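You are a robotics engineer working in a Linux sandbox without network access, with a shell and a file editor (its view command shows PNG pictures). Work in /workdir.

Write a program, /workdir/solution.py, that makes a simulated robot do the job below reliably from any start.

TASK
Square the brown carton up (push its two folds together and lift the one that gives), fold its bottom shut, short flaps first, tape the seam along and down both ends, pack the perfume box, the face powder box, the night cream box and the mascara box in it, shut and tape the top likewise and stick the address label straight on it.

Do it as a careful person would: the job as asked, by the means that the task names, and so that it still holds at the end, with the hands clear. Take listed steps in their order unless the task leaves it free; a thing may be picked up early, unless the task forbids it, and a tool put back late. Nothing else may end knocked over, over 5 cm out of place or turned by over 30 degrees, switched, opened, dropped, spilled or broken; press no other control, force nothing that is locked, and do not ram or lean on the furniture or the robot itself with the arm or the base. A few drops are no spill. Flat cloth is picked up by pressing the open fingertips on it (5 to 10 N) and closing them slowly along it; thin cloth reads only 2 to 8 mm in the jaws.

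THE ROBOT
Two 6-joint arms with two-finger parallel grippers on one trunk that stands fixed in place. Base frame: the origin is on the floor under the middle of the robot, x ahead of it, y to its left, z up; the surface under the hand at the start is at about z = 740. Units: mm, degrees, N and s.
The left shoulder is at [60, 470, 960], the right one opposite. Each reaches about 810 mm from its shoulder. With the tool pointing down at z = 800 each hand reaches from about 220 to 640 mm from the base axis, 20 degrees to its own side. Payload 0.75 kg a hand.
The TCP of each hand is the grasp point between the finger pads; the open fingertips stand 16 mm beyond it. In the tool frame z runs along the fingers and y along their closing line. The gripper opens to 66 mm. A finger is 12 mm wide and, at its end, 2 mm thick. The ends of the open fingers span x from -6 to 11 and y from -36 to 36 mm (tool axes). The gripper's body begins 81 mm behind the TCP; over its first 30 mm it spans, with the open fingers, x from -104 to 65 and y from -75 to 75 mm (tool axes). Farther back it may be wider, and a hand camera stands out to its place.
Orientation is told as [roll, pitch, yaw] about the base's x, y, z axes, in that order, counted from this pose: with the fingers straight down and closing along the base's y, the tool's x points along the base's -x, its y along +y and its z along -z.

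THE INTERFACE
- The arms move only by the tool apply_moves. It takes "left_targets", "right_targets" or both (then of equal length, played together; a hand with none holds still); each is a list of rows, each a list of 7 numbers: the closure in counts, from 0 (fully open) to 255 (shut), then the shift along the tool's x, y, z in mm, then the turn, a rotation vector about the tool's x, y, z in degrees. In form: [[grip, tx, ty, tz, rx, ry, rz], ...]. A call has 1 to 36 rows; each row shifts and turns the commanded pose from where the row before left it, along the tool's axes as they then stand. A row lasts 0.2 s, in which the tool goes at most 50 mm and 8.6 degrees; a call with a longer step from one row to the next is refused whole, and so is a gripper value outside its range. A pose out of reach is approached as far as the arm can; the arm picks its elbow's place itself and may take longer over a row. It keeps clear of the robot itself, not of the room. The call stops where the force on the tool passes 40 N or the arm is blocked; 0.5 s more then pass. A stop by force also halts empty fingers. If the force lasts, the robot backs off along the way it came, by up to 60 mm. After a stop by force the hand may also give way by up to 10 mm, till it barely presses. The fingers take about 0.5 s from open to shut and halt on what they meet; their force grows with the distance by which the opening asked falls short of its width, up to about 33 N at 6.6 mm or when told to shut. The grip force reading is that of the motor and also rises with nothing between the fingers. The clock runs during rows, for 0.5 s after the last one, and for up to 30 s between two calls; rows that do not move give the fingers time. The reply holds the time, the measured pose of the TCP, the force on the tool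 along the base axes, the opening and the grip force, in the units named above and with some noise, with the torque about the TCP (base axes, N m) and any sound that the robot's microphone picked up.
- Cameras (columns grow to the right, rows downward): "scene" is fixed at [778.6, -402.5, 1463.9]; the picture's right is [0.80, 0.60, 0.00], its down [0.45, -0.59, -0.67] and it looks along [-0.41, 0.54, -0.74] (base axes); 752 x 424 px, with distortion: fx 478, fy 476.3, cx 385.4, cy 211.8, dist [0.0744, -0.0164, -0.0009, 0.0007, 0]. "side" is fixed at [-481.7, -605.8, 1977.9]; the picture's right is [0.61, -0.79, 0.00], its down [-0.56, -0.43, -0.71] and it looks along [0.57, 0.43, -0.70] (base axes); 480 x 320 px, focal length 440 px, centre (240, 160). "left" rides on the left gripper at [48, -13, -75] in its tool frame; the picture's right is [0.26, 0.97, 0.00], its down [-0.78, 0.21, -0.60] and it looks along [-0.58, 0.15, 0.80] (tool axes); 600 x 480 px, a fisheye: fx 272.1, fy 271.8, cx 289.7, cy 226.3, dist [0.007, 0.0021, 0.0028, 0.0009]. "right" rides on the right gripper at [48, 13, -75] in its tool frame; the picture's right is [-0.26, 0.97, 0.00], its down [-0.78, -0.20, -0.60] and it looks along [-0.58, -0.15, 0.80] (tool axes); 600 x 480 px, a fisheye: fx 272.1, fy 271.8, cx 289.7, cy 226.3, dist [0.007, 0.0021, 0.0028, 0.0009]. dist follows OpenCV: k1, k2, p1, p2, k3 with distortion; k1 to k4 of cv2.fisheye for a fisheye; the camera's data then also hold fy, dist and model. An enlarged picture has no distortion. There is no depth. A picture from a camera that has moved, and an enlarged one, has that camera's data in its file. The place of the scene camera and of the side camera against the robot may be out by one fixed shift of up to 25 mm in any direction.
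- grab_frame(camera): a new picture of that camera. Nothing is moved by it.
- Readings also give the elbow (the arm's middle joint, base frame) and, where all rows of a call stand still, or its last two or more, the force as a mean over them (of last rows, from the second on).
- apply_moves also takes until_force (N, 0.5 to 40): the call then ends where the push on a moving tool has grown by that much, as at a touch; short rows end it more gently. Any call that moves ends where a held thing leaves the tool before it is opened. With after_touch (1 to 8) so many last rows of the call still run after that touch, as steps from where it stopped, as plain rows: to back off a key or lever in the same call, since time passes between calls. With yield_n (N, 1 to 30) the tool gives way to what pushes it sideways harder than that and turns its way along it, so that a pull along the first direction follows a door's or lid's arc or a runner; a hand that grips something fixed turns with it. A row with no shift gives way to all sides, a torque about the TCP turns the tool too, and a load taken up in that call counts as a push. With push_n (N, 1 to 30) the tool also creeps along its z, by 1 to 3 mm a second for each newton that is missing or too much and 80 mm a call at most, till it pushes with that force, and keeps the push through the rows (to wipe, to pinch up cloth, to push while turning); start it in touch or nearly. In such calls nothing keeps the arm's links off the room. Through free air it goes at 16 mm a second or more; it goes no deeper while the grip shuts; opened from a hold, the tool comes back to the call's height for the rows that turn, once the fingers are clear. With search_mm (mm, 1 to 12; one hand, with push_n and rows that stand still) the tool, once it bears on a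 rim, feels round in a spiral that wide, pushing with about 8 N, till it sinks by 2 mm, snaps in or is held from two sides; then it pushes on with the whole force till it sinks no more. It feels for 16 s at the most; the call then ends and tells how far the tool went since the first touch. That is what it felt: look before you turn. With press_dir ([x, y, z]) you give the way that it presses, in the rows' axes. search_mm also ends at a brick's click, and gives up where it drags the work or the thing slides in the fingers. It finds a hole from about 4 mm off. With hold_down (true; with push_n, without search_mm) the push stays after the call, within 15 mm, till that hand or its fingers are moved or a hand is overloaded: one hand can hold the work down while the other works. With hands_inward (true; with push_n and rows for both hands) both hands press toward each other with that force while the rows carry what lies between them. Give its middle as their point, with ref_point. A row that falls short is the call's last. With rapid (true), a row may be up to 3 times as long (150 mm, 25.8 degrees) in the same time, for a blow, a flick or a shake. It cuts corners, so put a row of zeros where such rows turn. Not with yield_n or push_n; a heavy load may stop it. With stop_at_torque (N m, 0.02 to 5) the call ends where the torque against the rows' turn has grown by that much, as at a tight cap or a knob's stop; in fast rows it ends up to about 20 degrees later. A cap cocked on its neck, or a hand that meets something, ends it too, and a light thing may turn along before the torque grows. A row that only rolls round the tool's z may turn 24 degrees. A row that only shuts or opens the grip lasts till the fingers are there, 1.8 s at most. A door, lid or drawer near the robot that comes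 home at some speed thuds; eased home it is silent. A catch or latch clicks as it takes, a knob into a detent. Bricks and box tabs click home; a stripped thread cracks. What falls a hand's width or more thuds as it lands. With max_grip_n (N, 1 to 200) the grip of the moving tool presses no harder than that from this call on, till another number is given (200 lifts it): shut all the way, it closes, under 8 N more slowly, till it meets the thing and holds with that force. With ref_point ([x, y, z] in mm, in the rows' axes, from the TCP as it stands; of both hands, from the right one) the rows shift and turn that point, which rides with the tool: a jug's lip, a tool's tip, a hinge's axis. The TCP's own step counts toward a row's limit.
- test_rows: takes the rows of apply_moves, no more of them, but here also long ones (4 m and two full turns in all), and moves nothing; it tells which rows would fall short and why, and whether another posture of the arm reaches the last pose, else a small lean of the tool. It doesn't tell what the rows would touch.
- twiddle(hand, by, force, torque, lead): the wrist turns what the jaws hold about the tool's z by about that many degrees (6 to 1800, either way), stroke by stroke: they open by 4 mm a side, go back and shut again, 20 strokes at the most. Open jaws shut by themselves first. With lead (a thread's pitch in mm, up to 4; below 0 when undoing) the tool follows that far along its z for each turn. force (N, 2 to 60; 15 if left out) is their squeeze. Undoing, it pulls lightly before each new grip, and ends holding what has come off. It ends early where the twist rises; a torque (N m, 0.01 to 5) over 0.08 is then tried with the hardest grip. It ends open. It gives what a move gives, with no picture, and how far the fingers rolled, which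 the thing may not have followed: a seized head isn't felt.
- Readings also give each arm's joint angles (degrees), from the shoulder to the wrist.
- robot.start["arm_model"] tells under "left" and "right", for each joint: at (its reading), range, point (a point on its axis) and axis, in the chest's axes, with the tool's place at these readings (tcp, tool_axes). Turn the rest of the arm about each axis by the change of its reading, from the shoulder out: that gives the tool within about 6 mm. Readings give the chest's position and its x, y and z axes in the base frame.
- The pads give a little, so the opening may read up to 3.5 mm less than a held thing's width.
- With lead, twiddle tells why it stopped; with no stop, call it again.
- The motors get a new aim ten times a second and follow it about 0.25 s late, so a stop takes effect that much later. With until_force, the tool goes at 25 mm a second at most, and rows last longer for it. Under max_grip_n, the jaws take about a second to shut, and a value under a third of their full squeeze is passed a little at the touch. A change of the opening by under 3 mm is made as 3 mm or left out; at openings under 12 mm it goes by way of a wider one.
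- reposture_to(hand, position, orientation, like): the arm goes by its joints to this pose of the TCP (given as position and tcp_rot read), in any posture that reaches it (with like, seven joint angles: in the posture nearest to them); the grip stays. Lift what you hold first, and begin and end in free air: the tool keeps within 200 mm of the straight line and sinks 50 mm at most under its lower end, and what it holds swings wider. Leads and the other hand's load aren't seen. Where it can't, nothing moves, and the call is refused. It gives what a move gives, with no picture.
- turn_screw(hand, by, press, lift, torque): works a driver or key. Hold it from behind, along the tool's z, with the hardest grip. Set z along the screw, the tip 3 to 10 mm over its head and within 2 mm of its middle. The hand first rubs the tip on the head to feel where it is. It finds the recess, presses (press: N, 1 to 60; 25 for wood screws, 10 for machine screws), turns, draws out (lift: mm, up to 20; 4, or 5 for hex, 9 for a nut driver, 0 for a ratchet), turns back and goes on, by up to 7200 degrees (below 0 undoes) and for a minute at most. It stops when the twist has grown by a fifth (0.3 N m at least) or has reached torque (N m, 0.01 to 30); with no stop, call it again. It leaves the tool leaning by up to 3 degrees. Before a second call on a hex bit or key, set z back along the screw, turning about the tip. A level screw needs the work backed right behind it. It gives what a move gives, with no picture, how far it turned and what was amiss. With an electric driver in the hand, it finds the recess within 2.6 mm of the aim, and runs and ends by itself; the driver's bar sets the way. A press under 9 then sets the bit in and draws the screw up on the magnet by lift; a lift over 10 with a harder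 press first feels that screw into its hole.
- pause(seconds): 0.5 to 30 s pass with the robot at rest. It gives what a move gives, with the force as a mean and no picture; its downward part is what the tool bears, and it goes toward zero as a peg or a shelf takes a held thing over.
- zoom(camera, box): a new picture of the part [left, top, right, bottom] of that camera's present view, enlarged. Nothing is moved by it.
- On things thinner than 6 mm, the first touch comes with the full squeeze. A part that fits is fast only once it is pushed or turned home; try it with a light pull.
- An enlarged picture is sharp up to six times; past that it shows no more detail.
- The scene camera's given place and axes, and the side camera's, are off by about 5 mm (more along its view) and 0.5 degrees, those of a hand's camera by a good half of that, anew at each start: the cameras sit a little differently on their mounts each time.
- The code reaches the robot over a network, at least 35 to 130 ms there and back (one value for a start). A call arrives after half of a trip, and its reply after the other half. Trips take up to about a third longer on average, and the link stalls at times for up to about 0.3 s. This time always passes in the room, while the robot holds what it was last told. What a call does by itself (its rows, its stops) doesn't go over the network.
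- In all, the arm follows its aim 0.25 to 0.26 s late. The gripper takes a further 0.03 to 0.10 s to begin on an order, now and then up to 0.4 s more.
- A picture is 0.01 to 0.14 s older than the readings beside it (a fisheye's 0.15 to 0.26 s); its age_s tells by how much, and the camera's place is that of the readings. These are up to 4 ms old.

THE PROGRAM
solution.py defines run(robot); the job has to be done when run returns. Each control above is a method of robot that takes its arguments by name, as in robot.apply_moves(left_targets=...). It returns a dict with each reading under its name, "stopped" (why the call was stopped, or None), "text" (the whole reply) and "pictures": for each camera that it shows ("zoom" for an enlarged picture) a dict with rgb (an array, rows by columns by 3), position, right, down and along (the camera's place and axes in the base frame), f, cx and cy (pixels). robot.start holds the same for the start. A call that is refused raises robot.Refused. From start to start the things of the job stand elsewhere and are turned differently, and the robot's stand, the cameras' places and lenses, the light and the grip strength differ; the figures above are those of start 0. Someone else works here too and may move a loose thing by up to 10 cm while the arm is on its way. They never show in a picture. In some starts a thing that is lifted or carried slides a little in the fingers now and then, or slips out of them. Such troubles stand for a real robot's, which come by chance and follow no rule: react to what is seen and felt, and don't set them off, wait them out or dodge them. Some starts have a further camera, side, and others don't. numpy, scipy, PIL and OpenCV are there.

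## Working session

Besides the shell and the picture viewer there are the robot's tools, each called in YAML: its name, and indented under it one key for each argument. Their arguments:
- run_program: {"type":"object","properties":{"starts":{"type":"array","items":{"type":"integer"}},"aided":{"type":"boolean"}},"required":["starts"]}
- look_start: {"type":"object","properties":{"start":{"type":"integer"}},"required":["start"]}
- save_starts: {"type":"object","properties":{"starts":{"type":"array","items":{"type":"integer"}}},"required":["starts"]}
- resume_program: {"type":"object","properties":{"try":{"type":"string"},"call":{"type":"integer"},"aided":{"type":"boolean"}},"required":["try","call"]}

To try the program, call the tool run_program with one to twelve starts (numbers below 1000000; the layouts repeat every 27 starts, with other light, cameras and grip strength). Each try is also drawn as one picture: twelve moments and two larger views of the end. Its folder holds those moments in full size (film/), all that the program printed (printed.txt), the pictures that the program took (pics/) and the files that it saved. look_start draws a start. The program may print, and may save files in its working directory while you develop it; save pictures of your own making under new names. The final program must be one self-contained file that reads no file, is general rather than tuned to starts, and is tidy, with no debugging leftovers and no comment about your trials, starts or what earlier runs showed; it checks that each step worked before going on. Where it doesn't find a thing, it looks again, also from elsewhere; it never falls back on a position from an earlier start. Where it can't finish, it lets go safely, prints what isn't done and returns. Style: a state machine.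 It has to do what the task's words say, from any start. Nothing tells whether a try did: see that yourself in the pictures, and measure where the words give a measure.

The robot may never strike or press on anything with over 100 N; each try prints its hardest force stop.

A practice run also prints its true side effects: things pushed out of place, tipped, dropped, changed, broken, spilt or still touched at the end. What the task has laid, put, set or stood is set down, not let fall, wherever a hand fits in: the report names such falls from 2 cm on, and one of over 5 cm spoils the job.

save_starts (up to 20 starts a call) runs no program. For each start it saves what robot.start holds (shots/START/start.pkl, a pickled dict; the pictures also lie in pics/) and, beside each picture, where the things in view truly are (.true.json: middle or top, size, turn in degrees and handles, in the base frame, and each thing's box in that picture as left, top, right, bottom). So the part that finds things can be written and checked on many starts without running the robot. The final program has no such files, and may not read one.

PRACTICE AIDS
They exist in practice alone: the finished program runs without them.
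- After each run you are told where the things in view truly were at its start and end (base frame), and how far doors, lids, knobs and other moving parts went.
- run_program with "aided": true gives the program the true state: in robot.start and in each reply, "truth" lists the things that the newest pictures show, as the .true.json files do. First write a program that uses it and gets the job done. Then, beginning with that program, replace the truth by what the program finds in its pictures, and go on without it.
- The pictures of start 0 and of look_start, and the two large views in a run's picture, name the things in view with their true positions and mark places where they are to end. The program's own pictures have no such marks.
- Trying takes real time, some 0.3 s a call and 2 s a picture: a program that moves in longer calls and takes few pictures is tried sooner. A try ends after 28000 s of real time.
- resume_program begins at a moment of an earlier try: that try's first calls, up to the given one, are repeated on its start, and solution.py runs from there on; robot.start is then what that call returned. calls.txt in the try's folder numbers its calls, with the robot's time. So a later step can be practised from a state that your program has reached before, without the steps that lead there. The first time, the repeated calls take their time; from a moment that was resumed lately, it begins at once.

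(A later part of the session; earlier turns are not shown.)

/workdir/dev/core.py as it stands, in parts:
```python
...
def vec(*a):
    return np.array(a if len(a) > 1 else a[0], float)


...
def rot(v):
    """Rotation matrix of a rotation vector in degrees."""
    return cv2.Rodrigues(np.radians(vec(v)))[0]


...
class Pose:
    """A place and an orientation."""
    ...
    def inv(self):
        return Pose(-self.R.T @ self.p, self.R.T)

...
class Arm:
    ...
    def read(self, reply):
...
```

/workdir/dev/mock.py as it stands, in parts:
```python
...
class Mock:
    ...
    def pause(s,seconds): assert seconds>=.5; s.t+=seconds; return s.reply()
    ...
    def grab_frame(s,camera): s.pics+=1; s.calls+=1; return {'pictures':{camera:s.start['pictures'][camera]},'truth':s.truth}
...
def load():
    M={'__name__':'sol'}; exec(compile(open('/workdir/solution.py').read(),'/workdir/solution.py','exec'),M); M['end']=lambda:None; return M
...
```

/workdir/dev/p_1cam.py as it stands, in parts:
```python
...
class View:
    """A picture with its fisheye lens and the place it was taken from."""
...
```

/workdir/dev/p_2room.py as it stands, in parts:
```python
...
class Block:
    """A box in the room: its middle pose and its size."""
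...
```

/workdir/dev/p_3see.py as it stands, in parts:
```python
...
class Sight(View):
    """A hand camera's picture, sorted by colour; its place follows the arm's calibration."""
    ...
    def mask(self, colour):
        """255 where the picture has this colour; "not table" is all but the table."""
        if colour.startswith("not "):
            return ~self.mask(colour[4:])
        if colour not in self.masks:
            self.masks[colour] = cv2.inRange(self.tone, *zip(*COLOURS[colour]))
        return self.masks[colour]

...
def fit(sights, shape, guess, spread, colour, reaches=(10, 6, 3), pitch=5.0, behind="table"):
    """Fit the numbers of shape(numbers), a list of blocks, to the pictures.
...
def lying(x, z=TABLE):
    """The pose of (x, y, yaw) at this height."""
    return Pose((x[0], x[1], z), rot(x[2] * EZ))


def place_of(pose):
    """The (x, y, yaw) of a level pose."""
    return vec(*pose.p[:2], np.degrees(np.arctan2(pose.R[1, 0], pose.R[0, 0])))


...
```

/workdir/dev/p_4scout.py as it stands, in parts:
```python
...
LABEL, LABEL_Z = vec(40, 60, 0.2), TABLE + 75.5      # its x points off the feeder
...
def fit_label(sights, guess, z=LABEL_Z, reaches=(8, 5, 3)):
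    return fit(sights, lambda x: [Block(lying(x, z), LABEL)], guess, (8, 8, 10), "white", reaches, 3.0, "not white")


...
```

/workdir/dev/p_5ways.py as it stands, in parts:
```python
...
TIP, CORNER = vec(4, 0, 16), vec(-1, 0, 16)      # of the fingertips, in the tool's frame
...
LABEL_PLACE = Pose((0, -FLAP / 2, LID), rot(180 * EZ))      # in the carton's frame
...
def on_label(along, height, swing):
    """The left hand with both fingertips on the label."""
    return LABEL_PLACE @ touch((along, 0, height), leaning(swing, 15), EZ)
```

View /workdir/v/a.png

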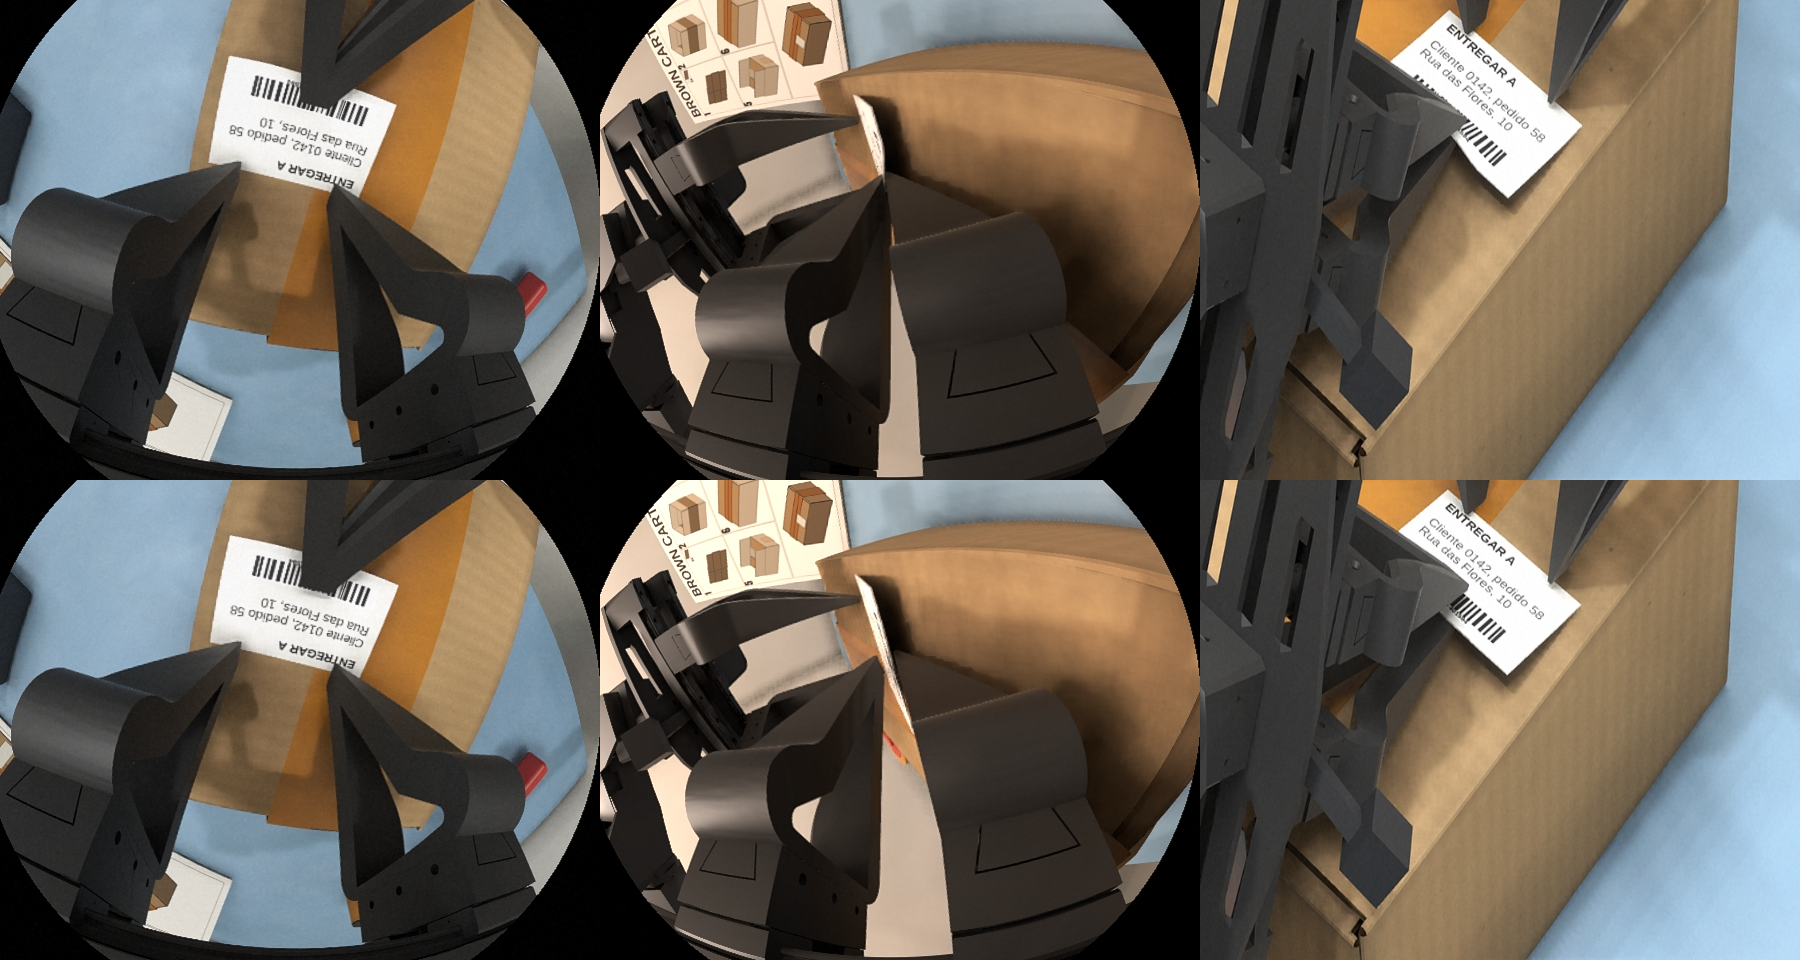

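```bash
cd /workdir; cat dev/p_3see.py
```

```text
# ---------------------------------------------------------------- seeing

ANY = (-9, 9)
COLOURS = {    # ranges of warmth, greenness and brightness, as logarithms against the table's
    "table": ((-0.1, 0.1), (-0.05, 0.05), (-0.9, 0.35)),
    "card": ((0.55, 1.6), (-0.1, 0.2), (-1.6, 9)),
    "purple": ((-0.15, 0.33), (-9, -0.25), (-2, 9)),
    "pink": ((0.25, 0.75), (-0.55, -0.08), (-0.8, 9)),
    "blue": ((-9, -0.25), (-0.25, 0.02), (-2, 9)),
    "grey": ((0.11, 0.5), (-0.1, 0.06), ANY),
    "white": ((0.13, 0.45), (-0.08, 0.05), (0.1, 9)),
    "red": ((0.75, 9), (-9, -0.22), (-2, 9)),
    "reddish": ((0.42, 9), (-9, -0.09), (-3, 9))}
CORNERS = vec([(x, y, z) for x in (-0.5, 0.5) for y in (-0.5, 0.5) for z in (-0.5, 0.5)])
EDGES = np.array([(i, i | bit) for i in range(8) for bit in (1, 2, 4) if not i & bit])


def corners(blocks):
    return np.vstack([b.pose @ (CORNERS * b.size) for b in blocks])


def hits(blocks, eye, points):
    """Which of the rays from the eye through these points meet a block."""
    met = np.zeros(len(points), bool)
    for b in blocks:
        start, way = (eye - b.pose.p) @ b.pose.R, (points - eye) @ b.pose.R + 1e-9
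        t = (b.size / 2 * vec(-1, 1)[:, None, None] - start) / way
        met |= np.maximum(t.min(0).max(1), 0) < t.max(0).min(1)
    return met


class Sight(View):
    """A hand camera's picture, sorted by colour; its place follows the arm's calibration."""

    def __init__(self, picture, arm):
        super().__init__(picture)
        self.arm, self.q, self.mount = arm, arm.q, arm.reading.inv() @ self.pose
        self.rgb = cv2.GaussianBlur(self.rgb.astype(np.float32), (0, 0), 0.7)
        tone = np.log(self.rgb + 4) @ np.float32([[1, -0.5, 1 / 3], [0, 1, 1 / 3], [-1, -0.5, 1 / 3]])
        bluish = cv2.inRange(tone, (-0.5, -0.04, 4.3), (-0.13, 0.09, 5.6)) > 0
        if bluish.mean() > 0.02:
            arm.table_tone = np.median(tone[bluish], 0)
        self.tone = tone - arm.table_tone.astype(np.float32)
        self.masks = {}
        self.hidden = np.zeros(self.rgb.shape[:2], np.uint8)
        for finger in (fingers(arm.width)[side::2, :3] for side in (0, 1)):
            outline = cv2.convexHull(np.int32(self.project(finger, self.mount)))
            cv2.polylines(cv2.fillConvexPoly(self.hidden, outline, 1), [outline], True, 1, 12)
        self.place()

    def place(self):
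        mount = self.mount.turned(self.arm.skew[3:], self.mount.p).shifted(self.arm.skew[:3])
        self.pose = self.arm.fk(self.q + self.arm.offset) @ mount

    def mask(self, colour):
        """255 where the picture has this colour; "not table" is all but the table."""
        if colour.startswith("not "):
            return ~self.mask(colour[4:])
        if colour not in self.masks:
            self.masks[colour] = cv2.inRange(self.tone, *zip(*COLOURS[colour]))
        return self.masks[colour]

    def shows(self, colour, points):
        return self.pick(self.mask(colour), self.project(points)) / np.float32(255)

    def rim(self, blocks, pitch):
        """Points on the blocks' outline as seen from here: (corner, corner, share) and the outward directions."""
        c = corners(blocks)
        ends = (EDGES + 8 * np.arange(len(blocks))[:, None, None]).reshape(-1, 2)
        counts = (np.linalg.norm(c[ends[:, 0]] - c[ends[:, 1]], axis=1) / pitch).astype(int)
        a, b = np.repeat(ends, counts, axis=0).T
        t = np.concatenate([(np.arange(n) + 0.5) / max(n, 1) for n in counts])[:, None]
        points = c[a] + t * (c[b] - c[a])
        side = np.cross(c[b] - c[a], points - self.pose.p)
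        side /= np.linalg.norm(side, axis=1, keepdims=True) + 1e-9
        met = [hits(blocks, self.pose.p, points + d * side) for d in (-0.2, 0.2)]
        keep = met[0] != met[1]
        keep[keep] = ~hits(blocks, self.pose.p, points[keep] + (5 * np.where(met[0], 1, -1)[:, None] * side)[keep])
        return a[keep], b[keep], t[keep], (np.where(met[0], 1, -1)[:, None] * side)[keep]


class Match:
    """The edges that a picture shows near the outline of some blocks."""

    def __init__(self, sight, blocks, colour, reach, pitch=5.0, behind="table"):
        a, b, t, outward = sight.rim(blocks, pitch)
        c = corners(blocks)
        points = c[a] + t * (c[b] - c[a])
        self.sight, self.doubts = sight, 0
        self.a, self.b, self.t, self.pixels, self.normals = a[:0], b[:0], t[:0], np.zeros((0, 2)), np.zeros((0, 2))
        if not len(a):
            return
        pixels = sight.project(points)
        per_mm = sight.project(points + outward) - pixels
        along = sight.project(points + 1e-3 * (c[b] - c[a])) - pixels
        normal = along[:, ::-1] * (1, -1) / (np.linalg.norm(along, axis=1, keepdims=True) + 1e-12)
        scale = np.sum(per_mm * normal, 1, keepdims=True)
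        normal, scale = normal * np.sign(scale), np.abs(scale) + 1e-6
        steps = np.linspace(-1, 1, 41)
        line = pixels[:, None] + (np.maximum(reach * scale, 2.5) * steps)[..., None] * normal[:, None]

        def beside(image, px):
            return sight.pick(image, line + px * normal[:, None])

        inside, outside = beside(sight.mask(colour), -2.5), beside(sight.mask(behind), 3)
        step = np.linalg.norm(beside(sight.rgb, -1) - beside(sight.rgb, 1), axis=-1)
        strength = step * (inside > 127) * (outside > 127) * (1 - 0.5 * steps ** 2)
        best = strength.argmax(1)
        near = step ** 4 * (np.abs(line - line[np.arange(len(a)), best][:, None]).max(-1) < 1.6) + 1e-9
        size = sight.rgb.shape[1::-1]
        seen = np.all((line[:, [0, -1]] > 4) & (line[:, [0, -1]] < vec(size) - 4), axis=(1, 2))
        seen &= sight.pick(sight.hidden, pixels) == 0
        found = seen & (strength.max(1) > 12)
        self.doubts = np.sum(seen & ~found & (beside(sight.mask(behind), -3)[:, 20] > 127))
        if not colour.startswith("not "):
            self.doubts += np.sum(seen & ~found & (beside(sight.mask(colour), 3)[:, 20] > 127))
        self.a, self.b, self.t = a[found], b[found], t[found]
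        self.pixels = (np.sum(line * near[..., None], 1) / near.sum(1, keepdims=True))[found]
        self.normals = (normal / scale)[found]

    def misses(self, c):
        """How far, in mm, the outline of blocks with these corners lies outside the edges found."""
        return np.sum((self.sight.project(c[self.a] + self.t * (c[self.b] - c[self.a])) - self.pixels) * self.normals, 1)


def softened(misses, scale):
    """Residuals in which what lies far off counts little."""
    return np.sign(misses) * scale * np.sqrt(np.log1p((misses / scale) ** 2))


def fit(sights, shape, guess, spread, colour, reaches=(10, 6, 3), pitch=5.0, behind="table"):
    """Fit the numbers of shape(numbers), a list of blocks, to the pictures.

    Returns them, the share of the visible outline that agrees, and their standard errors."""
    x, guess, spread = vec(guess), vec(guess), vec(spread)
    for reach in reaches:
        matches = [Match(s, shape(x), colour, reach, pitch, behind) for s in sights]

        def residuals(x):
            c = corners(shape(x))
            return np.concatenate([softened(m.misses(c), reach / 3) / 3 for m in matches] + [(x - guess) / spread])

        result = least_squares(residuals, x, x_scale=spread, diff_step=None, max_nfev=8, xtol=1e-4, ftol=1e-3)
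        x = result.x
    misses = np.abs(np.concatenate([m.misses(corners(shape(x))) for m in matches]))
    share = np.sum(misses < 2.2) / (len(misses) + sum(m.doubts for m in matches) + 3)
    return x, share, np.sqrt(np.diag(np.linalg.inv(result.jac.T @ result.jac)))


def scan(score, origin, pitch, size, yaws=range(0, 180, 6), ring=10.0):
    """The best place (x, y, yaw) and its worth for a rectangle on a map that is high inside it and low round it."""
    n = int(np.hypot(*size) / 2 / pitch + ring / pitch) + 1
    grid = np.stack(np.meshgrid(*[np.arange(-n, n + 1) * pitch] * 2, indexing="ij"), -1)
    best = (-np.inf, None)
    for yaw in yaws:
        out = (np.abs(grid @ rot(yaw * EZ)[:2, :2]) - vec(size) / 2).max(-1)
        inner, band = out < 0, (out > 2) & (out < 2 + ring)
        worth = cv2.filter2D(score, -1, np.float32(inner / inner.sum() - 0.5 * band / band.sum()), borderType=cv2.BORDER_CONSTANT)
        at = np.unravel_index(worth.argmax(), worth.shape)
        if worth[at] > best[0]:
            best = worth[at], vec(*(vec(origin[:2]) + pitch * vec(at)), yaw)
    return best[1], best[0]


def level(origin, extent, pitch, z):
    """A level grid of points."""
    x, y = np.meshgrid(*[o + np.arange(0, e, pitch) for o, e in zip(origin, extent)], indexing="ij")
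    return np.stack([x, y, np.full_like(x, z)], -1)


def lying(x, z=TABLE):
    """The pose of (x, y, yaw) at this height."""
    return Pose((x[0], x[1], z), rot(x[2] * EZ))


def place_of(pose):
    """The (x, y, yaw) of a level pose."""
    return vec(*pose.p[:2], np.degrees(np.arctan2(pose.R[1, 0], pose.R[0, 0])))


def solid(sights, points, views=1, ground="table"):
    """1 at the points through which fewer than so many pictures show the ground."""
    return np.float32(sum(s.shows(ground, points) > 0.9 for s in sights) < views)


# ---------------------------------------------------------------- the carton

LENGTH, WIDTH, FLAP, CARD, SLIT = 200.0, 140.0, 70.0, 4.0, 6.0
LONG_HINGE, SHORT_HINGE = 46.0, 42.0      # from the middle of a wall to the hinges of its flaps


def carton_blocks(pose, shear=90.0, up=(0, 0, 0, 0), down=(0, 0, 0, 0)):
    """The walls and flaps of the carton; its x runs along the long walls and its z along the tube.

    The flaps' angles go round it: right (-y), far (+x), left, near."""
    slant = vec(cosd(shear), sind(shear), 0) * WIDTH / 2
    hinges = [-EX * LENGTH / 2 - slant, EX * LENGTH / 2 - slant, EX * LENGTH / 2 + slant, -EX * LENGTH / 2 + slant]
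    blocks = []
    for i, (a, b) in enumerate(zip(hinges, hinges[1:] + hinges[:1])):
        along, length, half = unit(b - a), (LENGTH, WIDTH)[i % 2], (LONG_HINGE, SHORT_HINGE)[i % 2]
        wall = pose @ Pose((a + b) / 2, np.stack([along, cross(EZ, along), EZ], 1))
        blocks.append(Block(wall @ Pose((0, -1.7, 0)), (length, CARD, 2 * half)))
        for end, angle in ((1, up[i]), (-1, down[i])):
            flap = wall @ Pose((0, 0, end * half), rot(-end * angle * EX))
            blocks.append(Block(flap @ Pose((0, -1.7, end * FLAP / 2)), (length - SLIT, CARD, FLAP)))
    return blocks


def lying_middle(pose, shear):
    """The middle of the carton that lies on a long wall, bottom flaps toward -x, upper long wall toward -y."""
    return pose @ Pose((0, WIDTH / 2 * (1 - cosd(shear)), 3.7 + WIDTH / 2 * sind(shear)), np.stack([EY, -EZ, -EX], 1))


def flat_carton(pose, shear=2.0):
    return carton_blocks(lying_middle(pose, shear), shear)


def flap_edges(sight, frame):
    """Where along this level frame's x the folded short flaps end, lit card against the dim gap: (near, far)."""
    points = frame @ level((-62, 8), (124.5, 26), 0.5, 0)
    yellow = np.maximum(sight.pick(sight.rgb, sight.project(points)) @ (0, 1, -1), 0).mean(1)
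    step, along = (yellow[8:] - yellow[:-8]) / (yellow.max() + 3), np.arange(-60, 60.5, 0.5)
    found = [step * side * (side * along > -10) for side in (-1, 1)]
    return vec([along[edge > 0.8 * edge.max()].mean() if edge.max() > 0.2 else np.nan for edge in found])


def tape_shown(sights, carton, leg):
    """Whether the pictures show tape at each place up the near end, along the seam and down the far end."""
    end, lid = LENGTH / 2 + CARD, LONG_HINGE + CARD
    depths = np.linspace(16, leg, 4)
    places = [(-end, lid - d, -EX) for d in depths[::-1]] + [(s, lid, EZ) for s in range(-88, 89, 16)] + [(end, lid - d, EX) for d in depths]
    shown = []
    for s, z, normal in places:
        points = carton @ vec([(s, y, z) for y in (-10, -5, 5, 10, -50, -40, 40, 50)])
        tones = [v.pick(v.tone, v.project(points))[:, :2] for v in sights if v.shows("card", points[4:]).min() > 0.5
                 and unit(v.pose.p - points[0]) @ carton.R @ normal > 0.25]
        shown.append(max([np.linalg.norm((tone[:4].mean(0) - tone[4:].mean(0)) * (1, 2)) for tone in tones] + [0]))
    print("   tape", *(100 * vec(shown)).astype(int))  # DEV
    return vec(shown) > 0.075
```

```bash
cd /workdir; sed -n '/^class Scout/,$p' dev/p_4scout.py; grep -n "^TIP\|^def touch\|^def leaning\|^def lying\|^def place_of" -A5 dev/core.py dev/p_[1-5]*.py | cut -d- -f3- | head -60; sed -n 120,160p dev/harness.py; cat dev/std.txt dev/mk.sh
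```

```text
class Scout:
    """Takes the hand cameras to where they see."""

    def __init__(self, rig, room):
        self.rig, self.room = rig, room

    def shot(self, arm):
        self.rig.note(self.rig.robot.pause(seconds=0.5))
        return Sight(self.rig.robot.grab_frame(camera=arm.name)["pictures"][arm.name], arm)

    @staticmethod
    def looking(arm, target, distance, tilt, azimuth, roll):
        """The tool pose whose camera looks at the target past the fingertips; angles count toward the arm's own side."""
        away = rot(arm.side * azimuth * EZ) @ vec(sind(tilt), 0, cosd(tilt))
        back = rot(arm.side * roll * EZ) @ ((arm.points[1] - target) * (1, 1, 0))
        return Pose(target + distance * away, tool_axes(-away, x=back) @ rot(16 * EY)) @ Pose((-48, 13 * arm.side, 75))

    def look(self, arm, target, distance, tilt, azimuth, roll=0):
        """A picture of the target from about there, as a list; it is empty if the arm cannot get there."""
        other = self.room.partner(arm)
        for lean, swing, spin in sorted(product((0, 12, -12, 24), (0, 20, -20, 45, -45), (0, 30, -30, 70, -70)),
                                        key=lambda change: np.abs(change) @ (2, 1.5, 1)):
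            hand = self.looking(arm, vec(target), distance, tilt + lean, azimuth + swing, roll + spin)
            for q in arm.postures(hand) if hand.back(arm.lengths[2]).p[0] > 160 else ():      # nearer, the wrist would meet the trunk
                if 20 < q[4] < 120 and q[1] < 56 and np.abs(q[[3, 5]]).max() < 165 and self.room.clearance(arm, [q], 66, other) > 25:
                    try:
                        self.room.travel(arm, q, 0)
                    except Trouble:
                        return []
                    return [self.shot(arm)]
        return []

    def look_round(self, arms, target, views, distance=300):
        """Pictures of the target by these arms, one after the other, each of which ends parked."""
        sights = []
        self.park(*arms)
        for arm in arms:
            for view in views:
                sights += self.look(arm, target, distance, *view)
            self.park(arm)
        if not sights:
            raise Trouble("no camera gets to where it should look")
        return sights

    def park(self, *arms):
        for arm in arms:
            if np.abs(arm.q_goal - PARK).max() > 5:
                self.room.travel(arm, PARK)

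    def survey(self):
        """Pictures from all round the flat carton, and of the table to both sides."""
        self.park(*self.rig.arms)
        round_carton, beside, middle = [], [], None
        for arm in self.rig.arms:
            for x, y, *view in BESIDE[:5 if arm.side > 0 else 3]:
                beside += self.look(arm, (x, y * arm.side, TABLE), 340, *view)
            for x, y in ((440, 60), (520, 0), (400, 200)) if middle is None else ():
                found = [find_flat(s) for s in self.look(arm, (x, y * arm.side, TABLE), 340, 25, 110)]
                if found and found[0][2] > 0.6:
                    middle = vec(*found[0][0][:2], TABLE)
                    break
            if middle is None:
                raise Trouble("the flat carton is not to be seen")
            for view in SURVEY:
                round_carton += self.look(arm, middle, 285, *view)
            self.park(arm)
        return round_carton, beside
dev/p_3see.py:173:def lying(x, z=TABLE):
    """The pose of (x, y, yaw) at this height."""
    return Pose((x[0], x[1], z), rot(x[2] * EZ))


dev/p_3see.py:178:def place_of(pose):
    """The (x, y, yaw) of a level pose."""
    return vec(*pose.p[:2], np.degrees(np.arctan2(pose.R[1, 0], pose.R[0, 0])))


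def solid(sights, points, views=1, ground="table"):

dev/p_3see.py:211:def lying_middle(pose, shear):
    """The middle of the carton that lies on a long wall, bottom flaps toward -x, upper long wall toward -y."""
    return pose @ Pose((0, WIDTH / 2 * (1 - cosd(shear)), 3.7 + WIDTH / 2 * sind(shear)), np.stack([EY, -EZ, -EX], 1))


def flat_carton(pose, shear=2.0):


OPEN, SHUT = 0, 255
RIGHT, FAR, LEFT, NEAR = ALL_FLAPS = range(4)
ON_FLAPS, ON_BOTTOM = 116.0, 47.4      # height of the carton's middle as it stands on the one or the other
LID = LONG_HINGE + CARD      # from the middle up to the face of the shut flaps


dev/p_5ways.py:12:def leaning(azimuth, lean):
    """The direction downward that leans so far toward an azimuth."""
    return rot(azimuth * EZ) @ vec(sind(lean), 0, -cosd(lean))



    """The tool with its fingertip at a point and its fingers along z."""
    return Pose(point, tool_axes(z, x)) @ Pose(-vec(tip))


def stepped(keys, n):
        if best is None or d<best[0]-.01: best=d,f,n,t
    print('restored',best); DEV.n,DEV.t=best[2:]
    job=Loader(open(best[1][:-3]+'job','rb')).load()
    for k,v in Job(DEV).__dict__.items() if 'arm_model' in robot.start else (('troubles',Counter()),('taken',{}),('strokes',0),('holding',dict.fromkeys(job.rig.arms))):
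        if k not in job.__dict__: setattr(job,k,dict.fromkeys(job.rig.arms) if k=='holding' else v)
    job.__dict__.pop('gun_grip',None)
    for v in job.views.values(): v.__class__=SceneView
    if job.state=='tape': job.state='start_tape'
    if not hasattr(job,'to_do'): job.to_do=[]
    if not hasattr(job.rig,'heard'): job.rig.heard=Counter()
    if not hasattr(job,'stance'): job.stance=Pose(ON_FLAPS*EZ)
    if hasattr(job,'plan'): job.plan.__dict__.pop('slide',None)
    for x in getattr(job,'sights',[]): wake(x)
    if hasattr(job,'gun') and not hasattr(job,'gun_home'): job.gun_home=job.gun
    if not hasattr(job,'piles'): job.piles=Counter()
    if not hasattr(job,'boxes'): job.boxes={}
    for n,b in list(job.boxes.items()):
        if isinstance(b,Pose): job.note_box(Box(n,place_of(b),b.p[2]))
    for a in job.rig.arms:
        if not hasattr(a,'friction'): a.friction=vec(0.1, 0.65, 0.39, 0.14, 0.17, 0.17)
    return job
END=None; FIRST=None; LOUD=False
def before(job): pass
def after(job): pass
def run(robot):
    global DEV,JOB
    DEV=Dev(robot)
    if robot.start['time_s']>1: JOB=restore(robot); JOB.rig.note(robot.start)
    else:
        JOB=Job(DEV); JOB.start_id=0; JOB.views={k:SceneView(v) for k,v in robot.start['pictures'].items()}
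        for v in JOB.views.values(): v.rgb=None
    if FIRST: JOB.state=FIRST
    try:
        before(JOB)
        while JOB.state!=END and JOB.state!='done':
            t0=time.process_time(); print('== %s (call %d, %.0f s)'%(JOB.state,DEV.n,DEV.t))
            if hasattr(JOB,'advance'): JOB.advance()
            else: JOB.state=getattr(JOB,JOB.state)()
            JOB.rig.note(DEV.pause(seconds=.5)); snapshot(JOB); after(JOB)
            if time.process_time()-t0>15: print('   cpu',round(time.process_time()-t0))
        print('== end at %s (call %d, %.0f s)'%(JOB.state,DEV.n,DEV.t),len(JOB.to_do),'to do')
def before(j): j.troubles.clear()
def after(j):
    global END
    if j.troubles.total()>3: END=j.state
    if j.state=='back_off': tell()
#!/bin/bash
# mk.sh < experiment : builds solution.py from the parts, the harness and stdin
cd /workdir; cat dev/core.py $(ls dev/p_*.py 2>/dev/null) dev/harness.py - > solution.py; python3 -m py_compile solution.py
```

```bash
cd /workdir; cat dev/p_1cam.py; grep -n "^TIP\|TIP =" dev/*.py | head -3; cat runs/145_start224/pics/1214_left.json | head -c 700; echo; sed -n '/^class Arm/,/def read/p' dev/core.py; grep -n "label in hand\|label on lid" runs/143_*/printed.txt | cut -c1-140
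```

```text
# ---------------------------------------------------------------- cameras

class View:
    """A picture with its fisheye lens and the place it was taken from."""

    def __init__(self, picture):
        self.rgb = picture["rgb"]
        u, _, vt = np.linalg.svd(vec([picture[k] for k in ("right", "down", "along")]).T)
        self.pose = Pose(picture["position"], u @ vt)
        self.f, self.centre, self.dist = vec(picture["f"], picture["fy"]), vec(picture["cx"], picture["cy"]), picture["dist"]

    def project(self, points, pose=None):
        x, y, z = np.moveaxis((pose or self.pose).inv() @ points, -1, 0)
        r = np.hypot(x, y) + 1e-9
        t = np.arctan2(r, z)
        k, s = self.dist, t * t
        scale = t * (1 + s * (k[0] + s * (k[1] + s * (k[2] + s * k[3])))) / r
        return np.stack([x * scale, y * scale], -1) * self.f + self.centre

    def pick(self, image, pixels):
        """The image's values at these pixels."""
        p = np.asarray(pixels, np.float32)
        grid = p.reshape(-1, p.shape[-2] if p.ndim > 1 else 1, 2)
        return cv2.remap(image, grid, None, cv2.INTER_LINEAR).reshape(p.shape[:-1] + image.shape[2:])
dev/dbg.py:88:TIP=vec(4.5,0,16)
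dev/p_5ways.py:5:TIP, CORNER = vec(4, 0, 16), vec(-1, 0, 16)      # of the fingertips, in the tool's frame
dev/study1.py:4:TIP=vec(4.5,0,16)
{"position": [408.5, 65.5, 926.3], "right": [-0.6128, 0.7852, 0.0892], "down": [0.733, 0.5225, 0.4355], "along": [0.2954, 0.3323, -0.8957], "f": 272.1, "cx": 289.7, "cy": 226.3, "fy": 271.8, "dist": [0.007, 0.0021, 0.0028, 0.0009], "model": "fisheye", "age_s": 0.254}
class Arm:
    """One arm: kinematics, its joints' give and friction, and where it was last told to be."""

    JOINTS = [0, 1, 3, 4, 5, 6]
    GIVE = vec(0.68, 0.22, 0.2, 0.9, 0.45, 4.8)          # degrees per N m

    def __init__(self, name, start):
        m, chest = start["arm_model"][name], vec(start["chest position"])
        self.name, self.side = name, 1 if name == "left" else -1
        self.at = vec(m["at"])[self.JOINTS]
        self.limits = vec(m["range"])[self.JOINTS]
        self.points = vec(m["point"])[self.JOINTS] + chest
        self.axes = np.array([unit(m["axis"][i]) for i in self.JOINTS])
        u, _, vt = np.linalg.svd(vec(m["tool_axes"]).T)
        self.home = Pose(vec(m["tcp"]) + chest, u @ vt)
        self.lengths = np.linalg.norm(np.diff([*self.points[[1, 2, 4]], self.home.p], axis=0), axis=1)
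        self.offset = np.zeros(6)    # true joint angles less those read
        self.skew = np.zeros(6)      # how the camera sits off its given place
        self.table_tone = vec(-0.26, 0.03, 5.05)
        self.load = NO_LOAD
        self.grip = 0
        self.friction = vec(0.1, 0.65, 0.39, 0.14, 0.17, 0.17)      # degrees by which a moving joint trails
        self.lag = np.zeros(6)      # the way each joint last moved
        self.trim = np.zeros(6)
        self.read(start)
        self.guess_aim()
        self.q_goal = self.q + self.offset

    def chain(self, q):
        R, t, points, axes = np.eye(3), np.zeros(3), np.empty((6, 3)), np.empty((6, 3))
        turn = self.axes * np.radians(q - self.at)[:, None]
        for i in range(6):
            points[i], axes[i] = R @ self.points[i] + t, R @ self.axes[i]
            R = R @ cv2.Rodrigues(turn[i])[0]
            t = points[i] - R @ self.points[i]
        return Pose(R @ self.home.p + t, R @ self.home.R), points, axes

    def fk(self, q):
        return self.chain(q)[0]

    def ik(self, goal, q, rounds=40):
        """Joint angles for a pose, from a first guess, and by how much they miss it."""
        q = vec(q)
        for _ in range(rounds):
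            pose, points, axes = self.chain(q)
            e = np.concatenate([goal.p - pose.p, 200 * np.radians(rotvec(goal.R @ pose.R.T))])
            if e @ e < 0.002:
                break
            J = np.vstack([np.cross(axes, pose.p - points).T, 200 * axes.T])
            d = np.degrees(J.T @ np.linalg.solve(J @ J.T + 30 * np.eye(6), e))
            q = np.clip(q + d * min(1, 20 / np.abs(d).max()), *self.limits.T)
        return q, np.linalg.norm(e)

    def wrist(self, goal):
        """From the shoulder to the wrist, for this pose of the tool."""
        return goal.back(self.lengths[2]).p - self.points[1]

    def slack(self, goal):
        """How much reach is left at this pose, before the elbow is straight or the shoulder on its stop."""
        (a, b, _), w = self.lengths, self.wrist(goal)
        lowest = 78.7 - (self.limits[1, 1] - 3)
        elbow = a * vec(cosd(lowest), sind(lowest))
        far = b - np.linalg.norm((np.hypot(*w[:2]), w[2]) - elbow) if w[2] < elbow[1] else np.inf
        return min(a + b - np.linalg.norm(w), far)

    def postures(self, goal):
        """The joint angles that reach a pose with the elbow up: one set for each way of the wrist."""
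        (a, b, _), w = self.lengths, self.wrist(goal)
        d = np.linalg.norm(w)
        if not 80 < d < a + b - 1:
            return []
        rise = np.degrees(np.arcsin(w[2] / d))
        upper = rise + np.degrees(np.arccos((a * a + d * d - b * b) / (2 * a * d)))
        fore = rise - np.degrees(np.arccos((b * b + d * d - a * a) / (2 * b * d)))
        heading = np.degrees(np.arctan2(w[1], w[0]))
        M = (rot(heading * EZ) @ rot(-fore * EY)).T @ goal.R @ rot(-90 * EY)
        roll, pitch, twist = np.degrees([np.arctan2(M[1, 0], -M[2, 0]), np.arccos(np.clip(M[0, 0], -1, 1)),
                                         np.arctan2(M[0, 1], M[0, 2])])
        out = []
        for sign, half in ((1, 0), (-1, 180)):
            q = vec(-self.side * heading, 78.7 - upper, 11.3 + upper - fore,
                    wrap(half - self.side * roll), sign * pitch, wrap(half - self.side * twist))
            if np.all(q > self.limits[:, 0]) and np.all(q < self.limits[:, 1]):
                out.append(q)
        return out

    def follow(self, poses, q):
        """The joint angles along a path, beginning near q; None if the arm cannot follow it."""
        out = []
        for pose in poses:
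            q_new, miss = self.ik(pose, q, 12)
            if miss > 1 or (out and np.abs(q_new - q).max() > 25):
                return None
            q = q_new
            out.append(q)
        return np.array(out)

    def entries(self, poses):
        """The ways in which the arm can follow a path, the one with the least swing first."""
        ways = [self.follow(poses, q) for q in self.postures(poses[0]) if not self.laden or q[4] * self.q_goal[4] > 0]
        ways = [w for w in ways if w is not None and np.abs(w[:, 4]).min() > STRETCHED + 2
                and np.all(np.abs(vec(w, w - self.offset) - self.limits.mean(1)) < np.ptp(self.limits, axis=1) / 2 - 3)]
        return sorted(ways, key=lambda w: np.abs(w[0] - self.q_goal).sum() + np.abs(np.diff(w, axis=0)).sum())

    def courses(self, ways, spare=8):
        """The same for straight legs through these poses, if they leave so much reach to spare."""
        return self.entries(dense(ways)) if all(self.slack(pose) > spare for pose in ways) else []

    @property
    def laden(self):
        """Whether the load is so heavy that the wrist has to keep its way of bending, and the hand its tilt."""
        return self.load[0] > 0

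    def read(self, reply):
runs/143_start196/printed.txt:298:   label in hand [ 0.3  1.8 -1.3  0.4 -0.7 -0.7] 0.89
runs/143_start196/printed.txt:302:   label on lid [-3.1 -0.2  0.5] 0.98
runs/143_start197/printed.txt:296:   label in hand [ 0.3  1.2 -1.4  0.3 -0.3 -0.6] 0.9
runs/143_start197/printed.txt:300:   label on lid [-0.  -0.2 -0.4] 0.99
runs/143_start199/printed.txt:295:   label in hand [-2.  -1.2 -0.5  1.2 -0.8  2.2] 0.89
runs/143_start199/printed.txt:299:   label on lid [-1.6 -1.   1.3] 0.94
runs/143_start203/printed.txt:355:   label in hand [-1.8  5.5 -0.9 -0.2 -2.   0.5] 0.89
runs/143_start203/printed.txt:360:   label on lid [-2.7  0.2  0.3] 0.98
runs/143_start204/printed.txt:331:   label in hand [ 0.   2.8 -1.2  0.8 -0.1  0.8] 0.9
runs/143_start204/printed.txt:336:   label on lid [-3.  -1.2  1.1] 0.99
runs/143_start212/printed.txt:284:   label in hand [-1.4  3.5  0.4  0.4 -0.4  0.3] 0.9
runs/143_start212/printed.txt:288:   label on lid [-2.7 -0.8  0.7] 0.99
runs/143_start219/printed.txt:321:   label in hand [ 0.6  3.5  1.   0.4  0.7 -1.5] 0.88
runs/143_start219/printed.txt:325:   label on lid [-2.9 -0.1  1.7] 0.99
runs/143_start221/printed.txt:303:   label in hand [-1.2  1.3  1.   0.6  1.8 -2.6] 0.9
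runs/143_start221/printed.txt:308:   label on lid [-1.1  0.1  0.7] 0.9
```

```bash
cd /workdir; cat > /tmp/lab.py <<'E'
import json,glob,sys,types
exec(''.join(open('/workdir/dev/'+f).read() for f in 'core.py p_1cam.py p_2room.py p_3see.py p_4scout.py p_5ways.py'.split()))
np.set_printoptions(precision=1,suppress=True,linewidth=200)
def sight(f):
    m=json.load(open(f[:-3]+'json')); m['rgb']=cv2.imread(f)[...,::-1].copy()
    cam=View(m).pose
    u,_,vt=np.linalg.svd(vec([[0.26,0.97,0],[-0.78,0.21,-0.6],[-0.58,0.15,0.8]]).T)
    hand=cam@Pose((48,-13,-75),u@vt).inv()
    arm=types.SimpleNamespace(q=0,reading=hand,table_tone=vec(-0.26,0.03,5.05),width=36,skew=np.zeros(6),offset=0,fk=lambda q:hand)
    return Sight(m,arm),hand
ims=[]
for n in (1214,1218,1222,1226,1230,1238):
    s,hand=sight('/workdir/runs/145_start224/pics/%d_left.png'%n)
    for dx in (-10,-20,-5):
        place=hand@on_label(dx,0,0).inv()@LABEL_PLACE
        x,share,_=fit([s],lambda x:[Block(place@Pose(x[:3],rot(x[3:])),LABEL)],(0,0,4,0,-12,0),(8,8,1.5,2,4,5),"white",(16,10,6,3),3.0,"not white")
        tip=(place@Pose(x[:3],rot(x[3:]))).inv()@(hand@TIP)
        p,sh2,_=fit_label([s],place_of(place),place.p[2]+3,(16,10,6,3))
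        print(n,dx,x,round(share,2),'tip',tip,'| flat',lying(p).inv()@(hand@TIP),round(sh2,2))
    ims.append(s.mask('white'))
cv2.imwrite('/workdir/v/a.png',cv2.resize(np.hstack(ims[:3]),None,fx=.5,fy=.5))
E
python3 /tmp/lab.py
```

```text
1214 -10 [  8.1   2.6   3.1   0.2 -12.3  -0.4] 0.87 tip [-18.3  -2.8   0.8] | flat [-18.7  -2.3  88.8] 0.84
1214 -20 [ -1.9   2.6   3.1   0.2 -12.2  -0.4] 0.87 tip [-18.3  -2.8   0.8] | flat [-18.7  -2.4  88.8] 0.87
1214 -5 [ 13.1   2.6   3.1   0.2 -12.4  -0.4] 0.87 tip [-18.3  -2.8   0.8] | flat [-18.6  -2.4  88.8] 0.87
1218 -10 [  8.3   2.2   3.4   0.1 -12.6  -0.4] 0.85 tip [-18.6  -2.3   0.6] | flat [-19.   -1.9  88.9] 0.83
1218 -20 [ -1.7   2.2   3.4   0.1 -12.5  -0.4] 0.85 tip [-18.6  -2.3   0.6] | flat [-19.   -1.9  88.9] 0.83
1218 -5 [ 13.3   2.2   3.4   0.1 -12.6  -0.4] 0.85 tip [-18.6  -2.3   0.6] | flat [-18.9  -1.9  88.9] 0.83
1222 -10 [ 10.6   3.4   2.7   0.4 -11.7  -0.5] 0.88 tip [-20.7  -3.6   1.6] | flat [-21.1  -3.1  88.8] 0.86
1222 -20 [  0.7   3.4   2.7   0.4 -11.5  -0.5] 0.88 tip [-20.7  -3.6   1.5] | flat [-21.2  -3.2  88.8] 0.86
1222 -5 [ 15.6   3.4   2.7   0.4 -11.7  -0.5] 0.88 tip [-20.7  -3.6   1.6] | flat [-21.   -3.1  88.8] 0.86
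1226 -10 [  5.    5.1   2.8   0.4 -11.   -0.6] 0.58 tip [-15.2  -5.3   0.2] | flat [-15.   -5.1  88.8] 0.58
1226 -20 [  7.    5.2   2.5   0.2 -11.8  -0.8] 0.87 tip [-26.9  -5.6   3.1] | flat [-27.6  -5.3  88.8] 0.86
1226 -5 [  9.8   5.2   2.8   0.4 -11.1  -0.9] 0.58 tip [-15.   -5.4   0.1] | flat [-0.7 -4.8 88.8] 0.4
1230 -10 [ 13.3   4.5   2.9   0.4 -11.1  -0.4] 0.48 tip [-23.3  -4.7   1.7] | flat [-0.1 -5.  88.8] 0.3
1230 -20 [ 15.8   4.6   2.4   0.3 -11.6  -0.8] 0.88 tip [-35.5  -5.1   4.8] | flat [-36.3  -5.   88.8] 0.87
1230 -5 [ -4.5   2.9   4.    0.  -12.1  -0.5] 0.22 tip [-1.3 -2.9 -3.8] | flat [ 0.1 -4.  88.8] 0.18
1238 -10 [  4.8   1.8   4.    0.  -12.    0.2] 0.12 tip [-15.4  -1.8  -0.9] | flat [-15.8  -3.1  88.8] 0.19
1238 -20 [ -4.9   2.1   4.    0.  -12.1  -0.9] 0.18 tip [-15.5  -2.4  -0.8] | flat [-15.5  -2.4  88.8] 0.12
1238 -5 [ 10.    1.8   4.1   0.  -12.    0.3] 0.18 tip [-15.5  -1.7  -0.9] | flat [-15.1  -2.6  88.8] 0.19
```

```bash
cd /workdir; grep -v "apply_moves$\|pause$\|grab_frame$" runs/144_start224/calls.txt | head; sed -n 186,262p dev/p_6job.py; awk 'NR>60 && NR<200' runs/144_start224/calls.txt | awk '{printf "%s:%s:%s ", $1,$2,substr($4,1,1)}'
```

```text
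604 1103.4 s reposture_to
607 1105.9 s reposture_to
619 1140.8 s reposture_to
863 1602.6 s reposture_to
899 1668.3 s reposture_to
902 1671.0 s reposture_to
        return x

    # ---- handling the boxes

    def reach_box(self, arm, box, paths, grip):
        """Go to the beginning of the best of these paths at a box and measure that anew; returns the path's number and the box."""
        but = (box.name, "table", "carton") if self.lies_flat else (box.name, "table")
        rank = self.room.enter(arm, [[box.foot @ pose for pose in path] for path in paths], grip, but)
        seen, share = box.fitted([self.scout.shot(arm)])
        print("   box", box.name, seen.place - box.place, round(share, 2))  # DEV
        if share < 0.45:
            raise Trouble("the %s is not where it was" % box.name)
        self.note_box(seen)
        return rank, seen

    def take_box(self, arm, box, grips):
        """Pick a box up with the best of these grips; returns that one's number."""
        rank, box = self.reach_box(arm, box, [head_on(grip, 90) for grip in grips], opening(box.jaws))
        hand = box.foot @ grips[rank]
        self.rig.settle({arm: hand.back(38)})
        self.rig.move(arm, hand, step=10)
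        self.rig.set_grip({arm: SHUT}, 12)
        self.check_held(arm, box)
        self.take_up(arm, box.name, hand, 50)
        return rank

    @staticmethod
    def check_held(arm, box):
        if not -6 < arm.width - box.size[1] < 3:
            raise Trouble("the %s is not in the %s hand" % (box.name, arm.name))

    def set_box(self, arm, box, grip, height=45.0):
        """Set the held box down so that it is this one."""
        hand = box.foot @ grip
        self.room.enter(arm, [from_above(hand, height)], None)
        self.rig.settle({arm: hand.shifted(0.25 * height * EZ)}, 2.0)
        self.rig.move(arm, hand.shifted(-EZ), step=5)
        self.check_held(arm, box)
        self.let_go(arm, box.size[1] + 14, hand.back(25), hand.back(25).shifted((height - 15) * EZ))
        self.note_box(box)
        self.troubles.clear()

    def relay_place(self, box, grip):
        """Where on the flat carton the right hand can set a box so that the left one reaches it."""
        places = [place_of(lying(self.flat) @ lying((x, y, 0), 0)) * (1, 1, 0) + (0, 0, 90) for x in (-70, 0, 70) for y in range(-125, 126, 25)]
        return max((box.at(place, ON_FLAT) for place in places),
                   key=lambda b: min(self.right.slack(b.foot @ grip), self.left.slack(b.foot @ spun(box_grip(b, 30), 180))))

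    def shove_box(self, arm, box, paths):
        """Draw or push a box that lies too far off, or too near something, to be gripped as it is."""
        rank, box = self.reach_box(arm, box, paths, SHUT)
        self.pushed = ([b for p, b in getattr(Plan, "tried", []) if p is paths[rank]] + [box.at(box.place + box.foot.R @ (paths[rank][-2].p - paths[rank][1].p))])[0]; print("   pushed to", self.pushed.place)  # DEV
        above, *hands = [box.foot @ pose for pose in paths[rank]]
        self.rig.settle({arm: above.shifted(-20 * EZ)})
        self.rig.move(arm, *hands, step=6)

    def fetch(self, box):
        """Take a box one step toward a place where it can wait: shove it, hand it over or set it there; returns the next state."""
        left, right, self.sought = self.left, self.right, box.name
        room = {arm: self.plan.grip_room(arm, box) for arm in (left, right)}
        arm = left if room[left] > min(room[right], 6) else right
        if room[arm] < 0:
            arm = left if box.place[1] > 0 else right
        self.scout.park(right if arm is left else left)
        shoves = room[arm] < 0 and (self.plan.draws(arm, box) or self.plan.pushes(arm, box))
        if shoves:
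            self.count_stroke("the %s does not budge" % box.name)
            self.shove_box(arm, box, shoves)
            return "search_box"
        facing = bearing(arm, box.place) - box.place[2]
        ways = list(product(box_grips(box), sorted(box.turns, key=lambda turn: abs(wrap(turn - facing)))))
        if arm is right:
            ways = [(grip, turn) for grip, turn in ways if arm.slack(self.relay_place(box, grip).foot @ grip) > 15]
        grip, _ = ways[self.take_box(arm, box, [spun(*way) for way in ways])]
        self.set_box(arm, self.plan.waiting_place(box, grip) if arm is left else self.relay_place(box, grip), grip)
        return self.state

61:100.8:a 62:101.9:p 63:102.0:g 64:106.7:a 65:109.1:a 66:110.2:p 67:110.3:g 68:112.2:a 69:115.2:a 70:116.8:a 71:117.9:p 72:118.0:g 73:120.0:a 74:122.0:a 75:123.1:p 76:123.2:g 77:126.2:a 78:127.3:p 79:127.4:g 80:130.0:a 81:131.1:p 82:131.2:g 83:136.1:a 84:142.1:a 85:143.3:p 86:143.6:g 87:148.9:a 88:171.2:a 89:172.3:p 90:172.4:g 91:173.8:a 92:175.2:a 93:177.4:a 94:178.8:a 95:182.3:a 96:184.1:a 97:185.4:a 98:186.6:a 99:187.6:a 100:189.0:a 101:192.5:a 102:194.6:a 103:195.6:p 104:195.7:g 105:197.3:a 106:198.2:a 107:199.0:a 108:199.8:a 109:201.2:a 110:203.6:a 111:205.5:a 112:213.2:a 113:214.8:a 114:215.9:a 115:217.1:a 116:218.1:a 117:219.6:a 118:224.3:a 119:228.0:a 120:229.1:p 121:229.2:g 122:230.6:a 123:231.4:a 124:232.2:a 125:233.0:a 126:234.4:a 127:236.4:a 128:237.8:a 129:239.0:a 130:240.2:a 131:241.4:a 132:242.2:a 133:243.4:a 134:244.2:a 135:245.6:a 136:250.3:a 137:255.4:a 138:256.5:p 139:256.6:g 140:258.0:a 141:258.8:a 142:259.6:a 143:260.4:a 144:261.7:a 145:263.9:a 146:265.4:a 147:270.8:a 148:272.5:a 149:274.9:a 150:277.1:a 151:278.3:a 152:279.5:a 153:280.5:a 154:281.9:a 155:285.0:a 156:289.6:a 157:290.6:p 158:290.7:g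 159:292.1:a 160:292.9:a 161:293.7:a 162:294.5:a 163:295.9:a 164:297.7:a 165:299.8:a 166:301.1:p 167:301.9:a 168:305.0:a 169:306.4:p 170:307.6:a 171:309.6:a 172:314.2:a 173:316.9:a 174:318.0:p 175:318.1:g 176:320.5:a 177:321.6:p 178:321.7:g 179:325.8:a 180:326.9:p 181:327.0:g 182:330.9:a 183:336.4:a 184:337.4:p 185:337.5:g 186:338.9:a 187:339.7:a 188:340.5:a 189:341.9:a 190:343.5:a 191:345.4:a 192:346.7:a 193:348.1:a 194:349.1:a 195:350.3:a 196:351.1:a 197:352.3:a 198:353.3:a 199:354.7:a 
```

```bash
cd /workdir; cat > solution.py <<'E'
def show(r,tag):
    print(tag,*[(k,r[k]) for k in ('right_position','right_contact_force','right_width','right_grasp_force') if k in r])
def run(robot):
    show(robot.start,'start'); print(robot.start['stopped'],[l for l in robot.start['text'].splitlines() if 'heard' in l])
    for i in range(3): show(robot.pause(seconds=.8),'pause')
    r=robot.grab_frame(camera='right')
    for t in r['truth']:
        if 'powder' in t['name']: print(t)
E
```

```text
(no output)
```

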